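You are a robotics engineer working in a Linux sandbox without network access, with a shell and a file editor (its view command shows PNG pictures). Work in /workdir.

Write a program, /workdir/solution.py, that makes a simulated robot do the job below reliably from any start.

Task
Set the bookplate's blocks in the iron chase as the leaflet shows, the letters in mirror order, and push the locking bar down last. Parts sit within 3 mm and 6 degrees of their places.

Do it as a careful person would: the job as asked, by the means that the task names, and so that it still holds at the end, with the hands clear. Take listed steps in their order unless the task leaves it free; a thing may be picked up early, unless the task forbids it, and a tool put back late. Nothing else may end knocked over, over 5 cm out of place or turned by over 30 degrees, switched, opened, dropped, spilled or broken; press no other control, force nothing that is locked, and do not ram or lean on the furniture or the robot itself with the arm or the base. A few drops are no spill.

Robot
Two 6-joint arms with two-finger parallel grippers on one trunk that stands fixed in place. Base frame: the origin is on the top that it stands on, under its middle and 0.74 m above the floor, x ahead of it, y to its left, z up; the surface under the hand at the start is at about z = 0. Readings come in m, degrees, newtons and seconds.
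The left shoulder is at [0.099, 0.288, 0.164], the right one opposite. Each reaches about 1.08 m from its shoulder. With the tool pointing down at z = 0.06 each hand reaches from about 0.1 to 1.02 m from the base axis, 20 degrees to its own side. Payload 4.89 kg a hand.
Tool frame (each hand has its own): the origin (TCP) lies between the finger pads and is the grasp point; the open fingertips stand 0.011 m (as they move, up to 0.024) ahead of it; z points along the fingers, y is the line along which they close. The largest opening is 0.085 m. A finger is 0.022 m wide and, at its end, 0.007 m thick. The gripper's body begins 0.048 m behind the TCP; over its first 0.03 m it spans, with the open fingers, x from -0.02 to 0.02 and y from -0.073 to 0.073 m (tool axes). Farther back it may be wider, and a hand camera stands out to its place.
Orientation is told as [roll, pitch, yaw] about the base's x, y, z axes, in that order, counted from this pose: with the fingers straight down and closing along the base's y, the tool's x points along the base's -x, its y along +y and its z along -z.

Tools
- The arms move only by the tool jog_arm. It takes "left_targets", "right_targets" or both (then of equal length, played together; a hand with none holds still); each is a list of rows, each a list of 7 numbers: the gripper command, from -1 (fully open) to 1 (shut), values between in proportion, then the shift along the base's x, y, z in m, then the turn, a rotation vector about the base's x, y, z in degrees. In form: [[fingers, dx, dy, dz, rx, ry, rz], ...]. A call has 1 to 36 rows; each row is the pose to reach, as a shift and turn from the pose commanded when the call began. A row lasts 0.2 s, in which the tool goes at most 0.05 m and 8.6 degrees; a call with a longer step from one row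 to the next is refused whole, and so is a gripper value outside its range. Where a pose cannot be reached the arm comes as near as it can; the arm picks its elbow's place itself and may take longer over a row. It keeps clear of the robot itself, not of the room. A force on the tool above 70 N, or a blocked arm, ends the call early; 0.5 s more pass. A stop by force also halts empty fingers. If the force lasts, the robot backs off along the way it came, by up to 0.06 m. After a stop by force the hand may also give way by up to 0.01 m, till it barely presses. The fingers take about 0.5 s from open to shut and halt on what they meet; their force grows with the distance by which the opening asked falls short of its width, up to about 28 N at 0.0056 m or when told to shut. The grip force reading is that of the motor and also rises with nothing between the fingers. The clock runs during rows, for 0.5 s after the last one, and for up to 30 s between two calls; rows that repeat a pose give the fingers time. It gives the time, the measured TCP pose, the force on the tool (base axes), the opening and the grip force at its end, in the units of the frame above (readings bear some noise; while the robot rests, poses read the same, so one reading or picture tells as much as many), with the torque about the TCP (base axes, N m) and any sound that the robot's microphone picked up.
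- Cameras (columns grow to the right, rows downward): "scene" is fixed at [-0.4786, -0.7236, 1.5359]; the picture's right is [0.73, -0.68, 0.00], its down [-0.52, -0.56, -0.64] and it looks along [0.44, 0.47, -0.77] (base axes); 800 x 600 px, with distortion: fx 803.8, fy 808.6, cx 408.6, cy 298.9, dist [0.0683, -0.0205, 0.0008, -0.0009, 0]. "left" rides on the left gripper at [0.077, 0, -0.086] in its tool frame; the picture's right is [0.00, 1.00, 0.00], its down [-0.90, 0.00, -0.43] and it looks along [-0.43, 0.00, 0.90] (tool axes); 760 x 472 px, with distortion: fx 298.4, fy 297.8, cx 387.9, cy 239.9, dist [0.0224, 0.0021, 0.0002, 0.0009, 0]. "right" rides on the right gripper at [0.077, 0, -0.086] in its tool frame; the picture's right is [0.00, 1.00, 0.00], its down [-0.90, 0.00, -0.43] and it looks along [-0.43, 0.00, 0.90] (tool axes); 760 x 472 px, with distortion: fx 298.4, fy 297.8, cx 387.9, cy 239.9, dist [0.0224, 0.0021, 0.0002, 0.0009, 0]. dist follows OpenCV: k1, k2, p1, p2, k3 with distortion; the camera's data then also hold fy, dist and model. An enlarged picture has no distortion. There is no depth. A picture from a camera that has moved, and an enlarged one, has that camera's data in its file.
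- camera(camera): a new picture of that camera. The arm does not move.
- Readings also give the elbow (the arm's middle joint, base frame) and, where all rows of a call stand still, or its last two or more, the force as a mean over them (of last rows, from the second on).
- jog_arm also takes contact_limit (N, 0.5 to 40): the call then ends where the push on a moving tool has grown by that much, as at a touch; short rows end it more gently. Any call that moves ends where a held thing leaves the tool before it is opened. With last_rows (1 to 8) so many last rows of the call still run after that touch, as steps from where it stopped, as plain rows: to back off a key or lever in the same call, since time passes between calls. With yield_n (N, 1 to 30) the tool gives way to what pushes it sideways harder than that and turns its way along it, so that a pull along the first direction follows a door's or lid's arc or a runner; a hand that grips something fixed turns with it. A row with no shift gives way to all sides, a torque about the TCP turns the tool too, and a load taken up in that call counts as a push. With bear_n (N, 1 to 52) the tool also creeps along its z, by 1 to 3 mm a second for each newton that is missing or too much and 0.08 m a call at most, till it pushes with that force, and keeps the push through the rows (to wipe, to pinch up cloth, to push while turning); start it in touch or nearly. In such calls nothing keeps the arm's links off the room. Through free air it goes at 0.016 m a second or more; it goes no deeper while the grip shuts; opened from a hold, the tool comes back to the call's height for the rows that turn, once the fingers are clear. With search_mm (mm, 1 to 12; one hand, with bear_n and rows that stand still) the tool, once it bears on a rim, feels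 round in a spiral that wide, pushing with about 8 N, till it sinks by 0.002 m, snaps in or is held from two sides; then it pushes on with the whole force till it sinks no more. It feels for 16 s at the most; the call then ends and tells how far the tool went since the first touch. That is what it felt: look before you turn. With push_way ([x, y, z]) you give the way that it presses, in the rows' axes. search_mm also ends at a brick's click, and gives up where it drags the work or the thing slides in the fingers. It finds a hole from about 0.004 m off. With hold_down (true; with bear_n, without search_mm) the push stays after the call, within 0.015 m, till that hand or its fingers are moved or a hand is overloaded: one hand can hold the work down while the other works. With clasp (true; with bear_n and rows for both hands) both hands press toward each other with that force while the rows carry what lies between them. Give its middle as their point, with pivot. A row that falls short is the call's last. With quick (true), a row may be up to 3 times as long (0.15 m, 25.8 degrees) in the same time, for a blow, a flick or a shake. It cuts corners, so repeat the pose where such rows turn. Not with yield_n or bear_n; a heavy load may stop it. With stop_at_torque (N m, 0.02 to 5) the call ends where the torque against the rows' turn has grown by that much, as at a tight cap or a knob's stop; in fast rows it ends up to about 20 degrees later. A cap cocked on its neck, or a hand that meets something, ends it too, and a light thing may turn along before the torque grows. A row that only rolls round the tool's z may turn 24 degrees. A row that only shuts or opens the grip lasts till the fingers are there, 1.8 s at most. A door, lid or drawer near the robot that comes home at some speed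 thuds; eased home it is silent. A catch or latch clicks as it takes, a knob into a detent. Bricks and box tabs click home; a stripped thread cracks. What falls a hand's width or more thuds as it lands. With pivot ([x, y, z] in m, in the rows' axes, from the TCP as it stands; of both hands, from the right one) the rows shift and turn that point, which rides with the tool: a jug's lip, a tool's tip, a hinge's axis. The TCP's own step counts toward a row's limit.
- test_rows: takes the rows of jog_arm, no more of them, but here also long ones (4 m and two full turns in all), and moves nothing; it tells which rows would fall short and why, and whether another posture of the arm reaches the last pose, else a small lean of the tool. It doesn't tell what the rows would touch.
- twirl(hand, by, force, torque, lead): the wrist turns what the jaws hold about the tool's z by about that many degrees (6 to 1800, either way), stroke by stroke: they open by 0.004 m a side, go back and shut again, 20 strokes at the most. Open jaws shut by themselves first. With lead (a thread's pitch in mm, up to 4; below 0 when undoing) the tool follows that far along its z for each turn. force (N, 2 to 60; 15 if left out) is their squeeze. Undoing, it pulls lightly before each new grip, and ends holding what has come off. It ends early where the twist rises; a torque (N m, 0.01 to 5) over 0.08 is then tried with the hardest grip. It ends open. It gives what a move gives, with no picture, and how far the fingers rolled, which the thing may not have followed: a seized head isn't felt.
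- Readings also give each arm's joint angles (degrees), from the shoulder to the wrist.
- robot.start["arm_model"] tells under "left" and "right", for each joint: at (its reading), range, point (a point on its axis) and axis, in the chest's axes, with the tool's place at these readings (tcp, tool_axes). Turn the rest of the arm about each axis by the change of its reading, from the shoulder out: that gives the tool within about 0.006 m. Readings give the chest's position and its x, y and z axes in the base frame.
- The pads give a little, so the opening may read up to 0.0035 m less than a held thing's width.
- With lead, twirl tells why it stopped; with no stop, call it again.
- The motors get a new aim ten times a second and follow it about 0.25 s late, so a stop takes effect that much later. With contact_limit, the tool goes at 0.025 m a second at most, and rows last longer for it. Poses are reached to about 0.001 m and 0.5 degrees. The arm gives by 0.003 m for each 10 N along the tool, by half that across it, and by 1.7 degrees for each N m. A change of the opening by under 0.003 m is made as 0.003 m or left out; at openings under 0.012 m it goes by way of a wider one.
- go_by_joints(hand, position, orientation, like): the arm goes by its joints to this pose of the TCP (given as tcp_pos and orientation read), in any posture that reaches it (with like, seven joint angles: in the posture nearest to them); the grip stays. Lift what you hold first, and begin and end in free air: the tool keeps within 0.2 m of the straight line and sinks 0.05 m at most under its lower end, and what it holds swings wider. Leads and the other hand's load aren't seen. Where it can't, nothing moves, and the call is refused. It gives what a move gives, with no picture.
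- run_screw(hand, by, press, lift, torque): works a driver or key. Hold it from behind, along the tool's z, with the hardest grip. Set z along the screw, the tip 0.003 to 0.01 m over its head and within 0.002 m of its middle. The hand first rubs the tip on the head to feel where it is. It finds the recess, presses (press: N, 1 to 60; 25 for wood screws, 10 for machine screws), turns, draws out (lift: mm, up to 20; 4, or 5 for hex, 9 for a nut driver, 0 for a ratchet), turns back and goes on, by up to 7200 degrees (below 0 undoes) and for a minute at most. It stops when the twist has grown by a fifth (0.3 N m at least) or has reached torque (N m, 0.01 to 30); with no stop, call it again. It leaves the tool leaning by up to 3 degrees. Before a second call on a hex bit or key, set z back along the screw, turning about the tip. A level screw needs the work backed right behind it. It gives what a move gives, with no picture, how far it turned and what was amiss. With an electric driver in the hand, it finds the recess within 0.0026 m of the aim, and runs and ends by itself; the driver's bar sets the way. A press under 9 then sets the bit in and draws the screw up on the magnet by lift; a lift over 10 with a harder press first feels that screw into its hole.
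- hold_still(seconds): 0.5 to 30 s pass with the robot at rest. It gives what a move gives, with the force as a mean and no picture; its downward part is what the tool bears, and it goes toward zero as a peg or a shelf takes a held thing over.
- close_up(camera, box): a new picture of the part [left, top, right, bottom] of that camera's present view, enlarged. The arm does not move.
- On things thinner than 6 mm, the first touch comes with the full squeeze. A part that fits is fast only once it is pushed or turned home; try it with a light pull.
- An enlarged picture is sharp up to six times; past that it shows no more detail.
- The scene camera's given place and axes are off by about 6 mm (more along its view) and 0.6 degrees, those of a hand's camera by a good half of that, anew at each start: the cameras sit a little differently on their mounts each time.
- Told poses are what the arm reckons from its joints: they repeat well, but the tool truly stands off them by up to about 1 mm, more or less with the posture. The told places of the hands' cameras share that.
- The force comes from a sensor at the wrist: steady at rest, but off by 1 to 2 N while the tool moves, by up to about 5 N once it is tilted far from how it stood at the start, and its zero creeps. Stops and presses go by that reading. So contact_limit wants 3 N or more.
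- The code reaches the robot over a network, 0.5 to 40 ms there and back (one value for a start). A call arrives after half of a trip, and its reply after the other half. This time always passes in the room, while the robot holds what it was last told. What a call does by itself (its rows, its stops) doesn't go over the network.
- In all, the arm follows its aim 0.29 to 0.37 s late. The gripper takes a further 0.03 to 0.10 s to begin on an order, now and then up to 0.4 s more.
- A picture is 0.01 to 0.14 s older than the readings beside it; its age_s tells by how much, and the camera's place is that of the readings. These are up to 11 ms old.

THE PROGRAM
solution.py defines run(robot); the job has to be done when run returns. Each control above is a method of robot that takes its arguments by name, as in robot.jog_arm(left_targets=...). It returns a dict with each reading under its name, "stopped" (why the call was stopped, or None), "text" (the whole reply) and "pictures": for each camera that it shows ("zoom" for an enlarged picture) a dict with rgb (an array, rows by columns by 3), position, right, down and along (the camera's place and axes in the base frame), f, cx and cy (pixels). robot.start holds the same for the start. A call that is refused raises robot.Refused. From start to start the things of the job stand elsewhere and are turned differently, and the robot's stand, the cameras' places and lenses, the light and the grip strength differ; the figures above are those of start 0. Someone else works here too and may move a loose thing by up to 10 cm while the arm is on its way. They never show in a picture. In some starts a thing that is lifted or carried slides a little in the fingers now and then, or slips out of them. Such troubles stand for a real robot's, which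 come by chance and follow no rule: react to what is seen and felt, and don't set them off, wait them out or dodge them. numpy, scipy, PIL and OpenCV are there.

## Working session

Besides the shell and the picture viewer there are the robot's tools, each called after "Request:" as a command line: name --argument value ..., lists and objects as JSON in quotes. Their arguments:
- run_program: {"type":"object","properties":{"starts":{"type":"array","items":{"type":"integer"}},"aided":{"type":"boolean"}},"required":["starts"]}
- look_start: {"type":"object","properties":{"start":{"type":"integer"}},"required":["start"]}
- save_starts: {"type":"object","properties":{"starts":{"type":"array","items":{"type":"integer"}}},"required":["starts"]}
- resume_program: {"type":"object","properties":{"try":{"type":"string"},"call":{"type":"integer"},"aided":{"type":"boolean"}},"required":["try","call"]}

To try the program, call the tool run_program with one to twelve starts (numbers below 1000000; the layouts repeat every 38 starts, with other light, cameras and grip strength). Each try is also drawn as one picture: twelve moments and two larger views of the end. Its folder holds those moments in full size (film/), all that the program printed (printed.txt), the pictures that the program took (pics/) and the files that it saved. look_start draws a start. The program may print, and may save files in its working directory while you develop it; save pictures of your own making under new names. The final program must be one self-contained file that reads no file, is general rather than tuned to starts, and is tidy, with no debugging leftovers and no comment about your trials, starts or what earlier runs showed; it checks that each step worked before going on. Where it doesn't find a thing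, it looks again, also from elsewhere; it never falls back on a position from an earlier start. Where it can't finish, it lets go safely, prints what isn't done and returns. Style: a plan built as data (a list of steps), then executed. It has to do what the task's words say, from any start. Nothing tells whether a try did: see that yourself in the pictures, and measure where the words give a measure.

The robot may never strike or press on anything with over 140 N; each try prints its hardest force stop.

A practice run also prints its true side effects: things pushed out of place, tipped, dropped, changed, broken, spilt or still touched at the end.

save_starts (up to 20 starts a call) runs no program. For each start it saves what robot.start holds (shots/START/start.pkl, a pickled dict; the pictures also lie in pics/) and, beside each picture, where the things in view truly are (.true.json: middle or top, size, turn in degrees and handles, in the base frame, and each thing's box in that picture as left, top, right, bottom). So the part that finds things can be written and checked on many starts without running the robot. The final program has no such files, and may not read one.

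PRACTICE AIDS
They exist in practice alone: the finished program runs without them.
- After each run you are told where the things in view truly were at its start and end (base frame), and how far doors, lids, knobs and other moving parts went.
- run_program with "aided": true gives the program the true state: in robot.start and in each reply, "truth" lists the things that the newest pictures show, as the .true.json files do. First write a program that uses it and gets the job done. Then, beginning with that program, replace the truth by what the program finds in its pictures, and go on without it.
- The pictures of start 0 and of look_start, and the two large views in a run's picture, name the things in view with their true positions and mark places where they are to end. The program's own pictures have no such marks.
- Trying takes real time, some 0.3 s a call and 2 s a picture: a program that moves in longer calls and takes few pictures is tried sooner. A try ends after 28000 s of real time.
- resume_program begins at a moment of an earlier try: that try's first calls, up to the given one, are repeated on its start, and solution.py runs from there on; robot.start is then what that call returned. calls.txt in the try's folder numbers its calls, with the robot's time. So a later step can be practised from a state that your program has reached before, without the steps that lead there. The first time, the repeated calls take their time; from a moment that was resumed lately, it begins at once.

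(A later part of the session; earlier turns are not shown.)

```bash
cd /workdir && cat src/f_find.py src/g_room.py
```

```text
# ----------------------------------------------------------------------------------------------
# Recognising parts
# ----------------------------------------------------------------------------------------------

def tones(rgb):
    """Brightness, two hues, and how much like wood and like felt each pixel looks."""
    red, green, blue = np.moveaxis(cv2.GaussianBlur(rgb, (0, 0), 1.0), 2, 0)
    light = red + green + blue + 30
    warm, yellow = (red - blue) / light, (green - blue) / light
    wood = ramp(warm * (1 + 2 * ramp(light, 550, 750)), 0.07, 0.14)
    return light, warm, yellow, wood, ramp(yellow - 0.55 * warm, 0.02, 0.05)


def colour_evidence(rgb):
    """How well each pixel fits PALE, BROWN, BLACK and RED, from -1 to 1."""
    light, warm, yellow, wood, felt = tones(rgb)
    ruddy = ramp(0.46 * warm - yellow, 0.05, 0.08)
    brown = ramp(0.46 * warm - yellow, -0.005, 0.015)
    return np.dstack([wood * (2 - 1.2 * brown - 0.8 * ruddy) - 1,
                      wood * (0.9 + 1.1 * brown - 2 * ruddy) - 1,
                      (1 + ramp(light, 300, 200)) * (1 - np.maximum(wood, felt)) - 1,
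                      2 * wood * ruddy - 1]).astype(np.float32)


@dataclass(eq=False)
class Part:
    """A block at a place. score is the area (mm²) of the pictures that it explains."""
    block: Block
    pose: Pose
    score: float = 0.0
    fit: float = 0.0    # the share of its edges that was found
    likeness: float = 0.0  # how well its colours agree, up to 1
    flat: bool = False
    snags: int = 0      # how often no grip was found for it

    @property
    def corners(self):
        return self.pose(self.block.corners)

    @property
    def upright(self):
        return self.up[2] > 0

    @property
    def certain(self):
        return self.flat and self.likeness > 0.65

    @property
    def up(self):
        """Which of its own directions points up."""
        k = np.abs(self.pose.R[2]).argmax()
        return np.eye(3)[k] * np.sign(self.pose.R[2, k])

    def same_reading(self, other):
        """Whether both tell the same block, turned the same way."""
        turns = [0, 180] if self.block.two_way else [0]
        return self.block is other.block and any(
            (self.pose @ Pose(R=turn(Z, t))).degrees_to(other.pose) < 25 for t in turns)


class Patch:
    """The colour evidence of a view round a point, at a chosen pitch."""

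    def __init__(self, view, centre, reach, pitch, known=()):
        zoom = 1 / (pitch * view.scale(centre))
        self.eye, self.area, half = view.pose.p, (pitch / MM) ** 2, round(reach / pitch)
        warp = np.c_[np.eye(2) * zoom, half - view.project(centre) * zoom]
        lens = np.array([[view.f, 0, view.centre[0]], [0, view.f, view.centre[1]], [0, 0, 1]])
        inverse = view.pose.inv()
        self.matrix = np.r_[warp, [Z]] @ lens @ np.c_[inverse.R, inverse.p]
        smooth = cv2.blur(view.evidence, (2 * int(0.5 / zoom) + 1,) * 2)
        grid = np.stack(np.meshgrid(*[np.linspace(0, 2 * half, 24)] * 2), -1)
        rays = np.dstack([((grid - warp[:, 2]) / zoom - view.centre) / view.f, np.ones((24, 24))])
        seen = view.sees(view.pose(rays * inverse(centre)[2]))
        self.seen = cv2.resize(np.float32(seen), (2 * half + 1,) * 2) > 0.6
        self.evidence = cv2.warpAffine(smooth, warp, self.seen.shape) * self.seen[..., None]
        self.telling = np.dstack([self.seen] * 4)  # where a colour would be news
        plain = self.evidence.copy()
        explained = np.dstack([plain[:, :, :2].max(axis=2), plain[:, :, 1:]])
        for part in known:  # where a known part shows, only what it doesn't explain counts
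            if view.frames(part.pose.p, -300):
                canvas = self.painted(part.block, part.pose)
                rows, columns = np.nonzero(canvas)
                colours = canvas[rows, columns] - 1
                surplus = plain[rows, columns] - explained[rows, columns, colours, None]
                self.evidence[rows, columns] = np.minimum(self.evidence[rows, columns], surplus / 2)
                self.telling[rows, columns, colours] = False
        self.wood = self.evidence[:, :, :2].max(axis=2)

    def project(self, points, pose=Pose()):
        at = points @ (self.matrix[:, :3] @ pose.R).T + self.matrix @ np.r_[pose.p, 1]
        return at[..., :2] / at[..., 2:]

    def painted(self, block, pose):
        canvas = np.zeros(self.evidence.shape[:2], np.uint8)
        block.paint(canvas, lambda points: self.project(points, pose), pose.inv()(self.eye))
        return canvas

    def layer(self, block, colour):
        """The evidence for one of a block's colours."""
        return self.wood if block.any_wood else self.evidence[:, :, colour - 1]

    def score(self, block, pose):
        canvas = self.painted(block, pose)
        return self.area * sum(self.layer(block, c)[canvas == c].sum() for c in block.colours)

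    def likeness(self, block, pose):
        canvas = self.painted(block, pose)
        telling = sum(self.telling[:, :, c - 1][canvas == c].sum() for c in block.colours)
        return self.score(block, pose) / self.area / max(1, 0.4 * np.count_nonzero(canvas), telling)

    def scores(self, block, poses, shifts):
        """A table of scores for several poses, each moved by several shifts in whole pixels."""
        margin = np.abs(shifts).max()
        canvases = np.array([self.painted(block, pose)[margin:-margin, margin:-margin] for pose in poses])
        total = 0
        for c in block.colours:
            windows = np.lib.stride_tricks.sliding_window_view(self.layer(block, c), canvases.shape[1:])
            used = np.any(canvases == c, axis=0)
            windows = windows[shifts[:, 1] + margin, shifts[:, 0] + margin][:, used]
            total = total + np.float32(canvases[:, used] == c) @ windows.T
        return self.area * total


def restings(block):
    """The ways a block may lie: its axes, the height of its middle, and its period in yaw."""
    ups = [Z, X, Y] + ([] if block.two_way else [-X, -Y]) + ([-Z] if block.crests else [])
    for up in ups:
        height = block.top if up[2] < 0 else np.abs(up) @ block.half
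        if height < 2.9 * block.half[up == 0].min() and not (block.name == "strip" and up[1]):
            axes = turn(X, 90 - 90 * up[2]) if up[2] else turn(np.cross(up, Z), 90)
            yield axes, height, 180 if not block.crests or block.two_way and up[2] else 360
    if block.rims:
        for axis in [X, Y] + ([] if block.two_way else [-X, -Y]):
            yield turn(axis, min(20, 0.55 / block.radius)), block.half[2], 360
    elif block.crests:
        yield turn(X, 45), block.half[1], 360


def guesses(block, views, spot, play, known, level):
    """The best placements of a block near a spot and about a level, from a coarse search."""
    pitch = min(2.2 * MM, block.radius / 19)
    middle = np.array([spot[0], spot[1], level + 0.01])
    patches = [Patch(view, middle, 1.1 * block.radius + 1.3 * play + 8 * MM, pitch, known)
               for view in views]
    steps = np.arange(-play, play + 1e-6, pitch)
    offsets = np.array([(x, y, z) for x in steps for y in steps for z in (-4 * MM, 0, 4 * MM)])
    rings = [[Pose([spot[0], spot[1], level + height], turn(Z, yaw) @ axes)
              for yaw in np.linspace(0, period, round(period * block.radius / 0.32), endpoint=False)]
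             for axes, height, period in restings(block)]
    table = np.mean([patch.scores(block, sum(rings, []), np.int32(np.round(
        patch.project(middle + offsets) - patch.project(middle)))) for patch in patches], axis=0)
    found = []
    for ring, rows in zip(rings, np.split(table, np.cumsum([len(ring) for ring in rings]))):
        best = rows.max(axis=1)
        for k in np.flatnonzero((best >= np.roll(best, 1)) & (best >= np.roll(best, -1))):
            found.append((Part(block, ring[k].shifted(offsets[rows[k].argmax()]), best[k]), patches))
    return found


def climb(part, patches):
    """Shifts and tilts a part about its top for as long as its score grows."""
    def score(pose):
        return np.mean([patch.score(part.block, pose) for patch in patches])

    pose, best = part.pose, score(part.pose)
    extent = np.r_[part.block.half[:2], part.block.top]
    for shift in (1.5 * MM, 0.8 * MM):
        for _ in range(4):
            before = best
            for own in np.r_[np.eye(3), -np.eye(3)]:
                axis, lever = pose.R @ own, np.linalg.norm(extent[own == 0])
                top = Z * (pose(part.block.corners)[:, 2].max() - pose.p[2])
                spin = turn(axis, math.degrees(shift / lever) * (2 - abs(axis[2])))
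                for moved in (pose.shifted(axis * shift), Pose(pose.p + top - spin @ top, spin @ pose.R)):
                    value = score(moved)
                    if value > best:
                        pose, best = moved, value
            if best == before:
                break
    return Part(part.block, pose, best)


def fitted(block, pose, views, known=(), leeway=FREE):
    """Fits a block to the edges, and scores it finely."""
    pose, fit = fit_pose(block, pose, views, np.array([1.5, 1, 0.7, 0.5, 0.4]) * MM, leeway)
    patches = [Patch(view, pose.p, 1.1 * block.radius, block.radius / 100, known) for view in views]
    score = np.mean([patch.score(block, pose) for patch in patches])
    likeness = np.mean([patch.likeness(block, pose) for patch in patches])
    return Part(block, pose, score * (1 + 0.25 * fit), fit, likeness)


def levelled(part, levels):
    """The nearest pose in which the part lies flat, at one of the heights of the ground."""
    axis = np.abs(part.pose.R[2]).argmax()
    up, half = part.pose.R[:, axis] * np.sign(part.pose.R[2, axis]), part.block.half[axis]
    top = part.pose.p + up * half
    level = min(levels, key=lambda height: abs(top[2] - 2 * half - height))
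    return Pose([*top[:2], level + half], turning(up, Z) @ part.pose.R)


def sharpen(part, views, known, ground):
    """The part fitted to the edges: flat, unless a tilt explains the pictures clearly better."""
    free = fitted(part.block, part.pose, views, known)
    pose = levelled(free, ground.levels(free.pose.p))
    vertical = np.abs(pose.R[2]) > 0.5
    leeway = np.r_[np.where(vertical, 0.3 * MM, 10 * MM), np.where(vertical, 10, 0.01)]
    flat = fitted(part.block, pose, views, known, leeway)
    flat.flat = True
    for reading in (free, flat):
        reading.score *= 1 - ramp(ground.sinking(reading), 2 * MM, 30 * MM)
    return flat if flat.score > free.score * (0.88 if part.block.colour == BROWN else 0.95) else free


def distinct(parts, count):
    """The best few of (part, ...) entries, without repeats of one reading."""
    kept = []
    for entry in sorted(parts, key=lambda entry: -entry[0].score):
        if len(kept) < count and not any(entry[0].same_reading(other[0]) for other in kept):
            kept.append(entry)
    return kept


def recognise(views, spot, blocks, play, known, ground, level):
    """The readings of what lies near a spot, with its underside about a level; the best first."""
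    found = [g for block in blocks for g in guesses(block, views, spot, play, known, level)]
    found = (distinct([g for g in found if g[0].upright], 8)
             + distinct([g for g in found if not g[0].upright], 5))
    climbed = distinct([(climb(*guess),) for guess in found], 6)
    return sorted((sharpen(part, views, known, ground) for part, in climbed), key=lambda part: -part.score)


def read_face(block, place, views, play):
    """A block where its face shows best round a place; of spots that are as good, at the nearest."""
    face = block.face
    top = place.shifted(Z * (block.half[2] - face.half[2]))
    steps = np.arange(-play, play + 1)
    offsets = np.array(list(itertools.product(steps, steps, (0, 5, 10) if block.rims else (0,))))
    spins = np.arange(-4, 5) * min(3.0, 0.08 / face.radius)
    poses = [top @ Pose(R=turn(Z, spin)) for spin in spins]
    table = 0
    for view in views:
        patch = Patch(view, top.p, 1.1 * face.radius + (1.5 * play + 6) * MM, face.radius / 50)
        shifts = np.int32(np.round(patch.project(top(offsets * MM)) - patch.project(top.p)))
        area = patch.area * np.count_nonzero(patch.painted(face, top))
        table = table + patch.scores(face, poses, shifts) / area / len(views)
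    penalty = 0.015 * np.linalg.norm(offsets, axis=1) + 0.005 * np.abs(spins)[:, None]
    k, at = np.unravel_index((table - penalty).argmax(), table.shape)
    return Part(block, place @ Pose(offsets[at] * MM, turn(Z, spins[k])), likeness=table[k, at])


# ----------------------------------------------------------------------------------------------
# The table and what stands on it
# ----------------------------------------------------------------------------------------------

@dataclass
class Solid:
    """A box that the hand has to keep clear of."""
    pose: Pose
    half: np.ndarray

    @staticmethod
    def spanning(pose, *ranges):
        ranges = np.array(ranges, float)
        return Solid(pose @ Pose(ranges.mean(axis=1)), (ranges[:, 1] - ranges[:, 0]) / 2)

    @property
    def corners(self):
        return self.pose(self.half * [[i, j, k] for i in (-1, 1) for j in (-1, 1) for k in (-1, 1)])

    def distance(self, points):
        beyond = np.abs(self.pose.inv()(points)) - self.half
        return np.linalg.norm(np.maximum(beyond, 0), axis=-1) + np.minimum(beyond.max(axis=-1), 0)

    def covers(self, points):
        return np.all(np.abs(self.pose.inv()(points))[..., :2] < self.half[:2], axis=-1)


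def solids_of(part):
    x, y, z = part.block.half
    solids = [Solid(part.pose, part.block.half)]
    for crest in part.block.crests:
        points = np.concatenate(crest.loops)
        solids.append(Solid.spanning(part.pose, *zip(points.min(axis=0), points.max(axis=0)),
                                     (z + crest.low, z + crest.high)))
    return solids


class Chase:
    """The iron chase. Its x runs to the right and its y to the head, with the label at the foot."""

    OUTER = np.array([95.0, 76.6]) * MM
    INNER = np.array([79.0, 60.5]) * MM
    FLOOR, RIM = 6 * MM, 17 * MM
    CHAMFER = np.array([1.1, 2.4]) * MM
    LABEL = at_height(rectangle(22, 5.15) + [0, -68.65], 17.3) * MM
    spacing = 4 * MM

    @classmethod
    def edges(cls, eye):
        """The label's outline, and the outer rims that stand out against the felt."""
        edges = Edges.between(cls.LABEL, np.roll(cls.LABEL, -1, axis=0), [-Y, X, Y, -X], WARM,
                              cls.spacing, 1 * MM)
        for out in (X, -X, Y, -Y):
            half = np.abs(out[:2]) @ cls.OUTER
            if eye @ out < half - 2 * MM:
                away, up = max([(half - cls.CHAMFER[0], cls.RIM), (half, cls.RIM - cls.CHAMFER[1])],
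                               key=lambda rim: (rim[0] - eye @ out) / (eye[2] - rim[1]))
                middle, along = out * away + Z * up, np.cross(Z, out) * 0.073
                edges += Edges.between(middle - along, middle + along, out, GREY, cls.spacing)
        return edges

    @classmethod
    def label(cls, pose):
        return Solid.spanning(pose, (-0.025, 0.025), (-0.076, -0.061), (cls.RIM, cls.RIM))

    @classmethod
    def solids(cls, pose):
        """The floor, then the four walls."""
        (x, y), (i, j), up = cls.OUTER, cls.INNER, (-0.02, cls.RIM)
        return [Solid.spanning(pose, *ranges) for ranges in (
            ((-x, x), (-y, y), (-0.02, cls.FLOOR)), ((-x, -i), (-y, y), up), ((i, x), (-y, y), up),
            ((-x, x), (-y, -j), up), ((-x, x), (j, y), up))]


def calibrate(arm, chase, views):
    """Finds the chase and the error of the camera's mount together. Returns the chase's pose."""
    arm.mount_error = Pose()
    for reach in np.array([8, 6, 4, 3, 2, 1, 1]) * MM:
        matches = [m for m in (match_edges(view, Chase, chase, reach) for view in views) if m]
        before = arm.mount_error
        if not matches:
            break

        def misses(step):
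            arm.mount_error, moved = before.nudged(step[6:]), chase.nudged(step[:6])
            return np.concatenate([m.misses(moved) for m in matches])

        def prior(step):
            moved, error = chase.nudged(step[:6]), before.nudged(step[6:])
            return np.r_[moved.p[2] / 0.0005, moved.R[2, :2] / 0.001, error.p / 0.005,
                         rotvec(error.R) / 0.01]

        step = solve_step(misses, np.concatenate([m.weights for m in matches]), 12, prior,
                          max(1.0, 0.6 * reach * views[0].scale(chase.p)))
        arm.mount_error, chase = before.nudged(step[6:]), chase.nudged(step[:6])
    return chase


class Chart:
    """The table from above, laid together from wide views."""

    PITCH = 2.5 * MM
    PART_HEIGHT = 16 * MM
    LOW = np.array([-0.02, -0.62])
    CELLS = np.stack(np.meshgrid(np.arange(280), np.arange(496)), -1) * PITCH + LOW
    FELT, IRON, WOOD, CLOTH, INK = range(5)

    def __init__(self, views):
        self.views = views

    @functools.lru_cache(maxsize=8)
    def laid(self, view, height):
        """The layers of one view, from 0 to 1, and the cells that it shows."""
        light, warm, _, wood, felt = tones(view.rgb)
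        cloth = ramp(warm, -0.09, -0.14)
        iron = 1 - np.max([felt, wood, cloth], axis=0)
        layers = [felt, iron, wood, cloth, iron * ramp(light, 270, 210)]
        points = np.dstack([self.CELLS, np.full(self.CELLS.shape[:2], height)])
        seen = view.sees(points, 1)
        at = np.float32(view.project(points))
        laid = np.dstack([cv2.remap(cv2.blur(layer, (3, 3)), at, None, cv2.INTER_LINEAR)
                          for layer in np.float32(layers)])
        return laid * seen[..., None], seen

    @functools.lru_cache(maxsize=4)
    def merged(self, height):
        """The mean of the views, from -1 to 1; 0 where nothing was seen."""
        laid, seen = map(sum, zip(*(self.laid(view, height) for view in self.views)))
        return np.float32((2 * laid - seen[..., None]) / np.maximum(seen, 1)[..., None])

    def cells(self, points):
        return (np.asarray(points)[..., :2] - self.LOW) / self.PITCH

    def locate(self, areas, yaws, height, allowed):
        """The best place for a pattern of (layer, weight, outline) areas, and how well it fits."""
        layers = self.merged(height)
        half = int(max(np.linalg.norm(outline, axis=1).max() for *_, outline in areas) / self.PITCH) + 1
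        layers = np.pad(layers, ((half, half), (half, half), (0, 0)))
        best = (-1.0, None)
        for yaw in yaws:
            pattern = np.zeros((4, 2 * half + 1, 2 * half + 1), np.float32)
            for layer, weight, outline in areas:
                fill(pattern[layer], [outline @ turn(Z, yaw)[:2, :2].T / self.PITCH + half], weight)
            scores = sum(cv2.matchTemplate(layers[:, :, k], pattern[k], cv2.TM_CCORR)
                         for k in {layer for layer, *_ in areas}) / np.abs(pattern).sum()
            cell = np.unravel_index(np.where(allowed, scores, -1).argmax(), allowed.shape)
            if scores[cell] > best[0]:
                best = (scores[cell], Pose([*self.CELLS[cell], 0], turn(Z, yaw)))
        return best

    def chase(self, boards):
        areas = [(self.FELT, 1.5, rectangle(*Chase.OUTER + 8 * MM)), (self.FELT, -1, rectangle(*Chase.OUTER)),
                 (self.FELT, 0, rectangle(*Chase.INNER)), (self.IRON, 1, rectangle(*Chase.OUTER)),
                 (self.IRON, 0, rectangle(*Chase.INNER)), (self.IRON, 0, Chase.LABEL[:, :2]),
                 (self.WOOD, 8, Chase.LABEL[:, :2])]
        points = np.dstack([self.CELLS, np.zeros(self.CELLS.shape[:2])])
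        allowed = np.all([board.distance(points) > 0.02 for board in boards + [WINDOW]], axis=0)
        yaw = self.locate(areas, range(0, 360, 6), Chase.RIM, allowed)[1].yaw
        return self.locate(areas, yaw + np.arange(-4, 5), Chase.RIM, allowed)

    def board(self, half, allowed):
        areas = [(self.FELT, 2, rectangle(*half + 8 * MM)), (self.FELT, -1, rectangle(*half)),
                 (self.WOOD, 3, rectangle(*half)), (self.WOOD, 0, rectangle(*half - 4 * MM)),
                 (self.FELT, -0.2, rectangle(*half - 15 * MM))]
        score, pose = self.locate(areas, np.arange(-12, 12.1, 1.5), BOARD_HEIGHT, allowed)
        return score, Solid.spanning(pose, (-half[0], half[0]), (-half[1], half[1]), (-0.02, BOARD_HEIGHT))

    def leaflet(self):
        """The sloping front of the leaflet, which stands at the far side of the work."""
        areas = [(self.FELT, 1, rectangle(0.02, 0.25)), (self.FELT, -1, rectangle(0.01, 0.21) + [0.01, 0])]
        score, pose = self.locate(areas, np.arange(-20, 20.1, 2), 0.0, self.CELLS[..., 0] > 0.38)
        slope = pose @ Pose(R=turn(Y, -63))
        return score, Solid.spanning(slope, (0, 0.3), (-0.215, 0.215), (-0.2, 0))

    def cloths(self):
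        mask = np.uint8(self.merged(0.025)[:, :, self.CLOTH] > 0)
        mask = cv2.morphologyEx(mask, cv2.MORPH_CLOSE, disc(7))
        solids = []
        for outline in cv2.findContours(mask, cv2.RETR_EXTERNAL, cv2.CHAIN_APPROX_SIMPLE)[0]:
            if cv2.contourArea(outline) * self.PITCH ** 2 > 0.003:
                middle, size, yaw = cv2.minAreaRect(outline)
                pose = Pose([*np.array(middle) * self.PITCH + self.LOW, 0], turn(Z, yaw))
                solids.append(Solid(pose, np.r_[np.array(size) * self.PITCH / 2, 0.06]))
        return solids

    def unexplained(self, explained, boards):
        """The cells with wood that no solid or board's rim explains."""
        height, wood = self.PART_HEIGHT, np.zeros(self.CELLS.shape[:2], np.uint8)
        rims = np.zeros_like(wood)
        for board in boards:
            cv2.polylines(rims, [cv2.convexHull(np.int32(np.round(self.cells(board.corners))))], True, 1, 9)
        for view in self.views:
            laid, eye = self.laid(view, height)[0], view.pose.p
            mask = np.uint8(laid[:, :, self.WOOD] > 0.4)
            mask = cv2.dilate(mask, disc(1)) & (laid[:, :, self.WOOD] + laid[:, :, self.INK] > 0.5)
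            for solid in explained:
                rays = solid.corners - eye
                shade = self.cells(eye + rays * (height - eye[2]) / np.minimum(rays[:, 2:], -0.05))
                hull = np.int32(np.round(cv2.convexHull(np.float32(shade))))
                cv2.fillPoly(mask, [hull], 0)
                cv2.polylines(mask, [hull], True, 0, 2)
            mask = cv2.morphologyEx(mask, cv2.MORPH_CLOSE, disc(2))
            thick, thicker = (cv2.morphologyEx(mask, cv2.MORPH_OPEN, np.ones((n, n), np.uint8)) for n in (3, 5))
            wood |= np.where(rims, thicker, thick)
        return wood & (self.CELLS[..., 0] > 0.06)

    def fitting(self, patch, block):
        """The cell at which a block's footprint fills a part of a patch best, or None."""
        half = int(block.radius / self.PITCH) + 3
        patch, best = np.pad(np.float32(patch), half), (0.45, None)
        for yaw in np.arange(0, 180, 0.3 / block.radius):
            inner, outer = np.zeros((2, 2 * half + 1, 2 * half + 1), np.float32)
            for pattern, more in ((inner, 0), (outer, 6 * MM)):
                outline = rectangle(*block.half[:2] + more) @ turn(Z, yaw)[:2, :2].T
                fill(pattern, [outline / self.PITCH + half], 1)
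            pattern = inner / inner.sum() - 0.5 * (outer - inner) / (outer - inner).sum()
            _, score, _, cell = cv2.minMaxLoc(cv2.matchTemplate(patch, pattern, cv2.TM_CCORR))
            best = max(best, (score, cell), key=lambda option: option[0])
        return best[1]

    def spots(self, explained, boards, blocks):
        """Where parts may lie, as (middle, radius, area of the patch), the largest patches first."""
        wood, spots = self.unexplained(explained, boards), []
        for outline in cv2.findContours(wood, cv2.RETR_EXTERNAL, cv2.CHAIN_APPROX_NONE)[0]:
            area = cv2.contourArea(outline)
            if area * self.PITCH ** 2 < 120 * MM ** 2:
                continue
            left, top, width, height = cv2.boundingRect(outline)
            middle, radius = cv2.minEnclosingCircle(outline)
            circles = [(middle, radius * self.PITCH)] if radius * self.PITCH < 0.13 else []
            solid = area > 0.5 * np.prod(cv2.minAreaRect(outline)[1])
            for block in blocks:  # a patch may be several parts that touch
                cell = self.fitting(wood[top:top + height, left:left + width], block)
                if cell and radius * self.PITCH > block.radius + 8 * MM:
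                    circles.insert(len(circles) - (not solid), (np.add(cell, (left, top)), block.radius + 8 * MM))
            spots += [(np.r_[np.array(cell) * self.PITCH + self.LOW, self.PART_HEIGHT], radius,
                       area * self.PITCH ** 2) for cell, radius in circles]
        return sorted((spot for spot in spots if WORK_AREA.covers(spot[0])), key=lambda spot: -spot[2])


def disc(radius):
    return cv2.getStructuringElement(cv2.MORPH_ELLIPSE, (2 * radius + 1,) * 2)


WORK_AREA = Solid.spanning(Pose(), (-0.02, 0.6), (-0.56, 0.56), (0, 0.03))
WINDOW = Solid.spanning(Pose(), (0.68, 2), (-2, 2), (0, 2))
BOARD_HEIGHT = 8 * MM
BOARDS = {1: np.array([0.12, 0.10]), -1: np.array([0.13, 0.10])}  # half sizes, left and right
```

```bash
cd /workdir && cat src/h_bench.py src/i_plan.py
```

```text
# ----------------------------------------------------------------------------------------------
# The bench: what is known about it, moving over it, and looking at it
# ----------------------------------------------------------------------------------------------

NO_BALLS = np.zeros((0, 4))
MAST = np.array([[0, 0, z, 0.05] for z in np.arange(0.03, 0.9, 0.06)])
COLLAR_RADIUS, COLLAR_HEIGHTS = 101 * MM, (36 * MM, 98 * MM)  # keeps things off each arm's base
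FAMILIES = [["strip", "bar"], ["fern", "flower"], ["E", "X", "space", "L", "I", "B", "R", "S"]]
FAMILY_COUNTS = [2, 3, 9]
LEVELS = np.array([4, 16, 28]) * MM  # a part may lie on the ground, on the chase's rim or on a block
# Wide views as (target, eye), told for the left arm; the later ones are for looking again.
SURVEYS = [[((0.39, 0.25, 0), (0.33, 0.25, 0.42)), ((0.22, 0.22, 0), (0.30, 0.20, 0.40))],
           [((0.36, 0.14, 0), (0.28, 0.08, 0.40)), ((0.18, 0.32, 0), (0.38, 0.40, 0.40))],
           [((0.34, 0.36, 0), (0.38, 0.44, 0.44)), ((0.16, 0.16, 0), (0.26, 0.04, 0.42))]]


def family_of(block):
    return next(k for k, names in enumerate(FAMILIES) if block.name in names)


def block_balls(block, pose):
    """Points all over a block, as balls."""
    axes = [np.linspace(-half, half, 2 + int(half / (8 * MM))) for half in block.half]
    points = pose(np.stack(np.meshgrid(*axes), -1).reshape(-1, 3))
    return np.c_[points, np.zeros(len(points))]


class Bench:
    """The two arms and the things round them."""

    def __init__(self, robot):
        self.arms = [Arm(robot, "left"), Arm(robot, "right")]
        self.parked = set()
        self.chase = None
        self.boards, self.cloths = [], []
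        self.leaflet = Solid.spanning(Pose(), (0.44, 0.8), (-0.36, 0.36), (0, 0.28))  # until it is seen
        self.loose = []  # the parts that lie about
        self.done = []   # the steps that are done
        self.surveys = 0

    @property
    def parts(self):
        return self.loose + [Part(step.block, self.chase @ step.place)
                             for step in self.done if step.way != "press"]

    def in_chase(self, points):
        return Chase.solids(self.chase)[0].covers(points)

    def other(self, arm):
        return self.arms[arm is self.arms[0]]

    def arms_for(self, point):
        """Both arms, the nearer one first."""
        return sorted(self.arms, key=lambda arm: np.linalg.norm(arm.chain.base - point))

    # -- room to move ---------------------------------------------------------------------------

    def solids(self, but=None):
        parts = [solid for part in self.parts if part is not but for solid in solids_of(part)]
        chase = Chase.solids(self.chase) if self.chase else []
        return [WINDOW, self.leaflet] + self.cloths + self.boards + chase + parts

    @staticmethod
    def room(balls, solids):
        """The least distance of the balls from the table and from the solids."""
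        return min([np.min(balls[:, 2] - balls[:, 3])]
                   + [np.min(solid.distance(balls[:, :3]) - balls[:, 3]) for solid in solids])

    def robot_balls(self, arm, q):
        """What stands near the table of the robot itself, with one arm at q and the other parked."""
        other = self.other(arm)
        return np.r_[MAST, arm.chain.balls(q)[0], other.chain.balls(self.parking(other))[0]]

    def elbow_room(self, arm, balls, q):
        """The least distance of the balls from the robot itself."""
        robot = self.robot_balls(arm, q)
        return np.min(cdist(balls[:, :3], robot[:, :3]) - balls[:, 3:] - robot[:, 3])

    def collar_room(self, points):
        """The least distance of the points from the collars and the space under them."""
        apart = cdist(points[:, :2], [arm.chain.base[:2] for arm in self.arms]).min(axis=1)
        return np.maximum(apart - COLLAR_RADIUS, points[:, 2] - COLLAR_HEIGHTS[1]).min(initial=1)

    def free(self, arm, poses, angles, gap, solids, margin, load=NO_BALLS):
        """Whether the hand, its load and the arm are clear of everything at all the poses."""
        hand = np.r_[gripper_balls(gap), CAMERA_BALLS, load]
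        balls = [carried(pose, hand) for pose in poses]
        if self.room(np.concatenate(balls), solids) < margin:
            return False
        if self.room(np.concatenate([arm.chain.balls(q)[1] for q in angles]), solids) < 5 * MM:
            return False
        if self.collar_room(np.concatenate([pose(load[:, :3]) for pose in poses])) < 2 * MM:
            return False
        return all(self.elbow_room(arm, hand, q) > 3 * MM for hand, q in zip(balls, angles))

    def hop(self, arm, start, q_start, goal, q_goal, load):
        """The lowest clear way, in three legs: up, across and down. None if there is none."""
        solids, lowest = self.solids() + [WORK_AREA], min(start.p[2], goal.p[2])
        gap = FULL_OPENING * (1 - arm.fingers) / 2 if not len(load) else arm.gap
        for level in [lowest] + [z for z in (0.06, 0.075, 0.09, 0.11, 0.15, 0.2, 0.27, 0.35) if z > lowest]:
            up, down = (pose.shifted(Z * max(0, level - pose.p[2])) for pose in (start, goal))
            q_up, q_down = arm.chain.solve(up, q_start), arm.chain.solve(down, q_goal)
            if q_up is None or q_down is None:
                continue
            poses, angles = arm.sweep(up, q_up, down, q_down)
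            dense = [a.between(b, s) for a, b in zip([up] + poses, poses) for s in (0.33, 0.67, 1)]
            if (self.free(arm, poses, angles, gap, solids, 9 * MM, load) and self.room(np.concatenate(
                    [carried(pose, np.r_[gripper_balls(gap), load]) for pose in dense]), solids) > 8 * MM):
                return [arm.line(start, up)[:None if up.p[2] > start.p[2] else 0], poses,
                        arm.line(down, goal)[:None if down.p[2] > goal.p[2] else 0]]
        return None

    def route(self, arm, goal, load):
        """A clear way to a pose: direct, or else by way of the middle of the table. None if there is none."""
        q_goal = arm.chain.solve(goal)
        if q_goal is None:
            return None
        legs = self.hop(arm, arm.pose, arm.q, goal, q_goal, load)
        if legs:
            return legs
        q_hub = arm.chain.solve(Pose([0.3, arm.sign * 0.1, 0.2], TOOL_DOWN))
        q_hub[5] = (arm.q[5] + q_goal[5]) / 2
        hub = arm.chain.forward(q_hub)[0]
        there = self.hop(arm, arm.pose, arm.q, hub, q_hub, load)
        onward = there and self.hop(arm, hub, q_hub, goal, q_goal, load)
        return onward and there + onward

    def way_to(self, arm, goal, load=NO_BALLS, beyond=()):
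        """A route from where the arm stands that the robot can follow, and on to further poses."""
        legs = self.route(arm, goal, load)
        return legs if legs and arm.can_follow(sum(legs, []) + list(beyond)) else None

    @staticmethod
    def follow(arm, legs):
        if not legs:
            raise Trouble("there is no clear way")
        for leg in legs:
            arm.play(leg)

    @staticmethod
    def resting(arm):
        return Pose([0.42, arm.sign * 0.45, 0.34], TOOL_DOWN)

    @functools.lru_cache
    def parking(self, arm):
        """Joint angles with the arm swung round to the back of its base."""
        q = arm.chain.solve(Pose(arm.chain.base + [0.46, 0, 0.5], TOOL_DOWN))
        q[0] = math.radians(155) * arm.sign * arm.chain.axes[0][2]
        return q

    def swing(self, arm, q):
        self.follow(arm, [arm.sweep(arm.pose, arm.q, arm.chain.forward(q)[0], q)[0]])

    def rest(self, arm):
        legs = self.way_to(arm, self.resting(arm))
        if legs:
            self.follow(arm, legs)
        else:
            arm.rise(max(0.0, 0.25 - arm.pose.p[2]))
            arm.unwind(self.resting(arm))

    def park(self, arm):
        if arm not in self.parked:
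            self.rest(arm)
            self.swing(arm, self.parking(arm))
            self.parked.add(arm)

    def use(self, arm):
        """Gives one arm the table to itself."""
        self.park(self.other(arm))
        if arm in self.parked:
            self.parked.remove(arm)
            self.swing(arm, arm.chain.solve(self.resting(arm)))
        return arm

    # -- taking pictures ------------------------------------------------------------------------

    def snap(self, arm, target, span, screens=NO_BALLS):
        return arm.picture(target, span, np.r_[self.robot_balls(arm, arm.q), screens])

    def view_from(self, arm, target, span, options):
        """A picture from the first (eye, yaw) that is in reach and has a clear sight, or None."""
        around = target + np.array([compass(a) for a in range(0, 360, 60)]) * span / 6
        solids, asked = self.solids(), 0
        for eye, yaw in options:
            pose = arm.looking(target, eye, yaw)
            wrist = pose([0, 0, -0.24]) - arm.chain.base
            q = arm.chain.solve(pose) if np.linalg.norm(wrist[:2]) > 0.26 and pose.p[0] > 0.03 else None
            if (q is None or screened(eye, around, self.robot_balls(arm, q)).any()
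                    or not self.free(arm, [pose], [q], FULL_OPENING, solids, 25 * MM)):
                continue
            legs = self.way_to(arm, pose)
            if legs:
                self.follow(arm, legs)
                return self.snap(arm, target, span)
            asked += 1
            if asked > 6:
                break
        return None

    def view_along(self, arm, target, span, azimuth, slant, views=()):
        """A picture from about one direction, and from a new one as against the views so far."""
        def direction(azimuth, slant):
            return compass(azimuth) * math.sin(math.radians(slant)) + Z * math.cos(math.radians(slant))

        distance = np.clip(1.2 * span + 0.1, 0.23, 0.33)
        now, options = heading(-arm.pose.R[:, 0]), []
        for a in range(0, 360, 20):
            for s in (slant, slant + 10, slant + 20, slant - 10):
                way = direction(azimuth + a, s)
                if all(angle_between(way, view.pose.p - target) > 22 for view in views):
                    options += [(angle_between(way, direction(azimuth, slant)) + abs(spin) / 30,
                                 target + way * distance, now + spin) for spin in (0, 70, -70, 140, -140)]
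        options.sort(key=lambda option: option[0])
        return self.view_from(arm, target, span, [option[1:] for option in options])

    def view_pair(self, arm, target, span, azimuth, slant, views=()):
        """The views so far, and two more from opposite sides."""
        views = list(views)
        near = abs(wrap(heading(arm.pose.p - target) - azimuth)) < 90
        for side in (0, 180) if near else (180, 0):
            views += filter(None, [self.view_along(arm, target, span, azimuth + side, slant, views)])
        return views

    def wide_views(self, arm):
        self.use(arm)
        arm.fingers, views, mirror = -1.0, [], np.array([1, arm.sign, 1])
        for target, eye in SURVEYS[self.surveys % len(SURVEYS)]:
            pose = arm.looking(target * mirror, eye * mirror, 0)
            legs = self.way_to(arm, pose)
            if not legs:
                self.rest(arm)
                legs = self.way_to(arm, pose)
            if legs:
                self.follow(arm, legs)
                views.append(self.snap(arm, target * mirror, 0.4))
        return views

    # -- finding things -------------------------------------------------------------------------

    def survey(self):
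        """Charts the table: the boards, the leaflet, the duster and the chase. Returns the views."""
        views = []
        for arm in sorted(self.arms, key=lambda arm: arm in self.parked):
            views += self.wide_views(arm)
        self.surveys += 1
        if not views:
            raise Trouble("the table can't be looked at")
        chart = Chart(views)
        score, leaflet = chart.leaflet()
        self.leaflet = leaflet if score > 0.5 else self.leaflet
        boards = [chart.board(half, (chart.CELLS[..., 1] * side > 0.08) & (chart.CELLS[..., 0] < 0.45))
                  for side, half in BOARDS.items()]
        boards = [board for score, board in boards if score > 0.4]
        self.boards = max(self.boards, boards, key=len)
        self.cloths = chart.cloths()
        score, chase = chart.chase(self.boards)
        debug('survey', 'chase %.2f' % score, chase.p / MM, round(chase.yaw), len(boards), 'boards', len(self.cloths), 'cloths')
        if score < 0.45:
            raise Trouble("the chase is not to be seen")
        if any(arm.calibrated for arm in self.arms) and chase.degrees_to(self.chase) > 120:
            chase = chase @ HALF_TURN  # a block on the rim looks like the label
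        if not self.chase or np.linalg.norm(chase.p - self.chase.p) > 6 * MM or chase.degrees_to(self.chase) > 4:
            self.chase = chase
        return views

    def calibrate(self, arm):
        """Measures the camera's mount on the chase, seen with the wrist turned four ways."""
        self.use(arm)
        views, out = [], heading(self.chase.p - arm.chain.base)
        for spin, height, back in ((-135, 0.30, 0), (-45, 0.22, 0.08), (45, 0.30, 0.12), (135, 0.22, 0)):
            options = [(self.chase.p + Z * (height + up) - compass(out + spin + more) * back, out + spin + more)
                       for up in (0, 0.05) for more in (0, -20, 20)]
            views += filter(None, [self.view_from(arm, self.chase.p, 0.25, options)])
        if len(views) < 3:
            raise Trouble("the chase can't be seen from enough sides")
        pose = calibrate(arm, self.chase, views)
        fits, opposite = ([fit_pose(Chase, way, [view], [1 * MM], (1e-5,) * 6)[1] for view in views]
                          for way in (pose, pose @ HALF_TURN))
        if np.mean(opposite) > np.mean(fits):
            pose, fits = calibrate(arm, pose @ HALF_TURN, views), opposite
        debug('calibrated', arm.side, pose.p / MM, round(pose.yaw, 1), np.array(fits) * 100)
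        if np.mean(fits) < 0.55 or min(fits) < 0.2:
            arm.mount_error = Pose()
            raise Trouble("the chase is no longer where it was")
        self.chase, arm.calibrated = pose, True

    def measure_chase(self, views):
        """The chase's pose as the views show it near its last place, and how well it fits."""
        pose, fit = fit_pose(Chase, self.chase, views, np.array([4, 4, 2.5, 1.5, 1, 0.7]) * MM, FLAT)
        debug('chase', (self.chase.inv() @ pose).p / MM, round(wrap(pose.yaw - self.chase.yaw), 2), 'fit %.2f' % fit)
        return Pose([*pose.p[:2], 0], turn(Z, pose.yaw)), fit

    def levels(self, point):
        """The heights at which a part can lie flat with its middle over a point."""
        tops = [part.pose.p[2] + part.block.top for part in self.parts
                if part.upright and solids_of(part)[0].covers(point)]
        if self.in_chase(point):
            return [Chase.FLOOR, Chase.RIM] + tops
        apart = min([board.distance(point * [1, 1, 0]) for board in self.boards], default=0)
        return [BOARD_HEIGHT] * int(apart < 15 * MM) + [0.0] * int(apart > -7 * MM) + tops

    def sinking(self, part):
        """How deep a reading of a part sticks in the table, a board or the chase."""
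        return -self.room(block_balls(part.block, part.pose), self.boards + Chase.solids(self.chase))

    def readings(self, views, spot, family, play, levels):
        """The ways to read what lies near a spot, the best first; none sticks in a known part."""
        wanted = {step.block.name for step in PLAN[len(self.done):]}
        blocks = [BLOCKS[name] for name in FAMILIES[family] if name in wanted]
        known = self.parts + [Part(LABEL, Chase.label(self.chase).pose)]
        found = [part for level in levels for part in recognise(views, spot, blocks, play, known, self, level)
                 if all(solids_of(other)[0].distance(part.pose.p) > 3 * MM for other in known)]
        return sorted(found, key=lambda part: -part.score)

    def identify(self, views, spot, radius, families, levels):
        """The readings of the first family that fits, on the lowest level where that is clear."""
        found = []
        for tried, family in itertools.product((levels[:1], levels[1:]), sorted(families)):
            if not found or family == family_of(found[0].block) and not found[0].certain:
                play = np.clip(abs(radius - BLOCKS[FAMILIES[family][0]].radius) + 8 * MM, 12 * MM, 28 * MM)
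                more = self.readings(views, spot, family, play, tried)
                if more and more[0].likeness > 0.3:
                    found = sorted(found + more, key=lambda part: -part.score)
        return found

    def inspect(self, spot, radius, families, levels=LEVELS):
        """Looks closely at a spot, and notes the part of one of the families that lies there."""
        arm = self.use(self.arms_for(spot)[0])
        arm.fingers = -1.0
        spot = np.array([*spot[:2], levels[0] + 12 * MM])
        span = max(0.1, 2 * radius + 0.04)
        views = self.view_pair(arm, spot, span, heading(spot - arm.chain.base) + 35 + 55 * self.surveys, 17)
        found = self.identify(views, spot, radius, families, levels) if views else []
        if found:
            best = found[0]
            if (not best.upright or best.likeness < 0.5 or np.linalg.norm((best.pose.p - spot)[:2]) > 15 * MM
                    or any(part.score > 0.97 * best.score and not part.same_reading(best) for part in found)):
                across = best.pose.R[:, 2] if 40 < best.pose.tilt < 140 else np.cross(Z, views[0].pose.p - spot)
                views = self.view_pair(arm, best.pose.p, span, heading(across), 18 if best.upright else 35, views)
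                level = max(levels[0], best.pose.p[2] - 14 * MM)
                play = (8 if best.certain else 14) * MM
                found = self.readings(views, best.pose.p, family_of(best.block), play, [level])
        if found:
            best, *others = found
            debug('seen', best.block.name, best.pose.p / MM, 'yaw %.1f tilt %.1f flat %d like %.2f fit %.2f score %.0f' % (best.pose.yaw, best.pose.tilt, best.flat, best.likeness, best.fit, best.score), [(o.block.name, round(o.pose.tilt), round(o.score)) for o in others if not o.same_reading(best)][:1], len(views))
        if found and found[0].likeness > (0.3 if found[0].fit > 0.2 else 0.6):
            self.loose.append(found[0])
            return found[0]
        debug('nothing at', spot / MM)
        return None

    def lacking(self):
        """The families of which not all parts are known."""
        counts = np.bincount([family_of(part.block) for part in self.parts], minlength=3)
        return [k for k in range(3) if counts[k] < FAMILY_COUNTS[k]]

    def take_stock(self, views):
        """Drops the parts that the wide views no longer show, and inspects all unexplained wood."""
        def shown(part):
            patches = [Patch(view, part.pose.p, 1.1 * part.block.radius, 1 * MM) for view in views
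                       if view.sees(part.corners).all()]
            return not patches or max(patch.likeness(part.block, part.pose) for patch in patches) > 0.2

        self.loose = [part for part in self.loose if shown(part)]
        chart, tried = Chart(views), []
        while self.lacking():
            explained = [self.leaflet, Chase.label(self.chase)] + self.cloths + [
                solid for part in self.parts for solid in solids_of(part)]
            samples = [BLOCKS[FAMILIES[family][0]] for family in self.lacking()]
            spots = [spot for spot in chart.spots(explained, self.boards, samples)
                     if all(np.linalg.norm(spot[0] - other) > 8 * MM for other in tried)]
            if not spots:
                break
            at_hand = [spot for spot in spots
                       if self.arms_for(spot[0])[0] not in self.parked and spot[2] > 300 * MM ** 2]
            spot, radius, _ = (at_hand or spots)[0]
            tried.append(spot)
            self.inspect(spot, radius, self.lacking())
        tried = []
        for part in self.parts[::-1]:  # what is still lacking may have fallen onto another part
            if self.lacking() and all(np.linalg.norm(part.pose.p - other) > 30 * MM for other in tried):
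                tried.append(part.pose.p)
                self.inspect(part.pose.p, 45 * MM, self.lacking(), LEVELS[:0:-1])


# ----------------------------------------------------------------------------------------------
# The plan
# ----------------------------------------------------------------------------------------------

@dataclass(eq=False)
class Step:
    """Something to do with one block at (u, v) in the chase; u runs to the right, v to the head."""
    way: str
    block: Block
    u: float
    v: float

    @property
    def place(self):
        return Pose([self.u, self.v, Chase.FLOOR + self.block.half[2]])

    def __str__(self):
        return f"{self.way} {self.block.name}"


def row(head, *entries):
    """The steps for a row of (way, block) from right to left, under the line v = head (mm)."""
    steps, right = [], Chase.INNER[0] - 0.2 * MM
    for way, name in entries:
        block = BLOCKS[name]
        steps.append(Step(way, block, right - block.half[0], head * MM - block.half[1]))
        right -= 2 * block.half[0] + 0.05 * MM
    return steps


# "slide" a block up to its right neighbour; "drop" the last one of a row into the gap that is left;
# "lay" the strip and push it up; "fit" the bar into its channel; "press" it down.
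PLAN = [*row(60.4, ("slide", "flower"), ("slide", "fern"), ("drop", "flower")),
        *row(8.3, ("lay", "strip")),
        *row(-5.8, ("slide", "E"), ("slide", "X"), ("slide", "space"), ("slide", "L"), ("slide", "I"),
             ("slide", "B"), ("slide", "R"), ("slide", "I"), ("drop", "S")),
        *row(-39.9, ("fit", "bar")),
        *row(-39.9, ("press", "bar"))]
```

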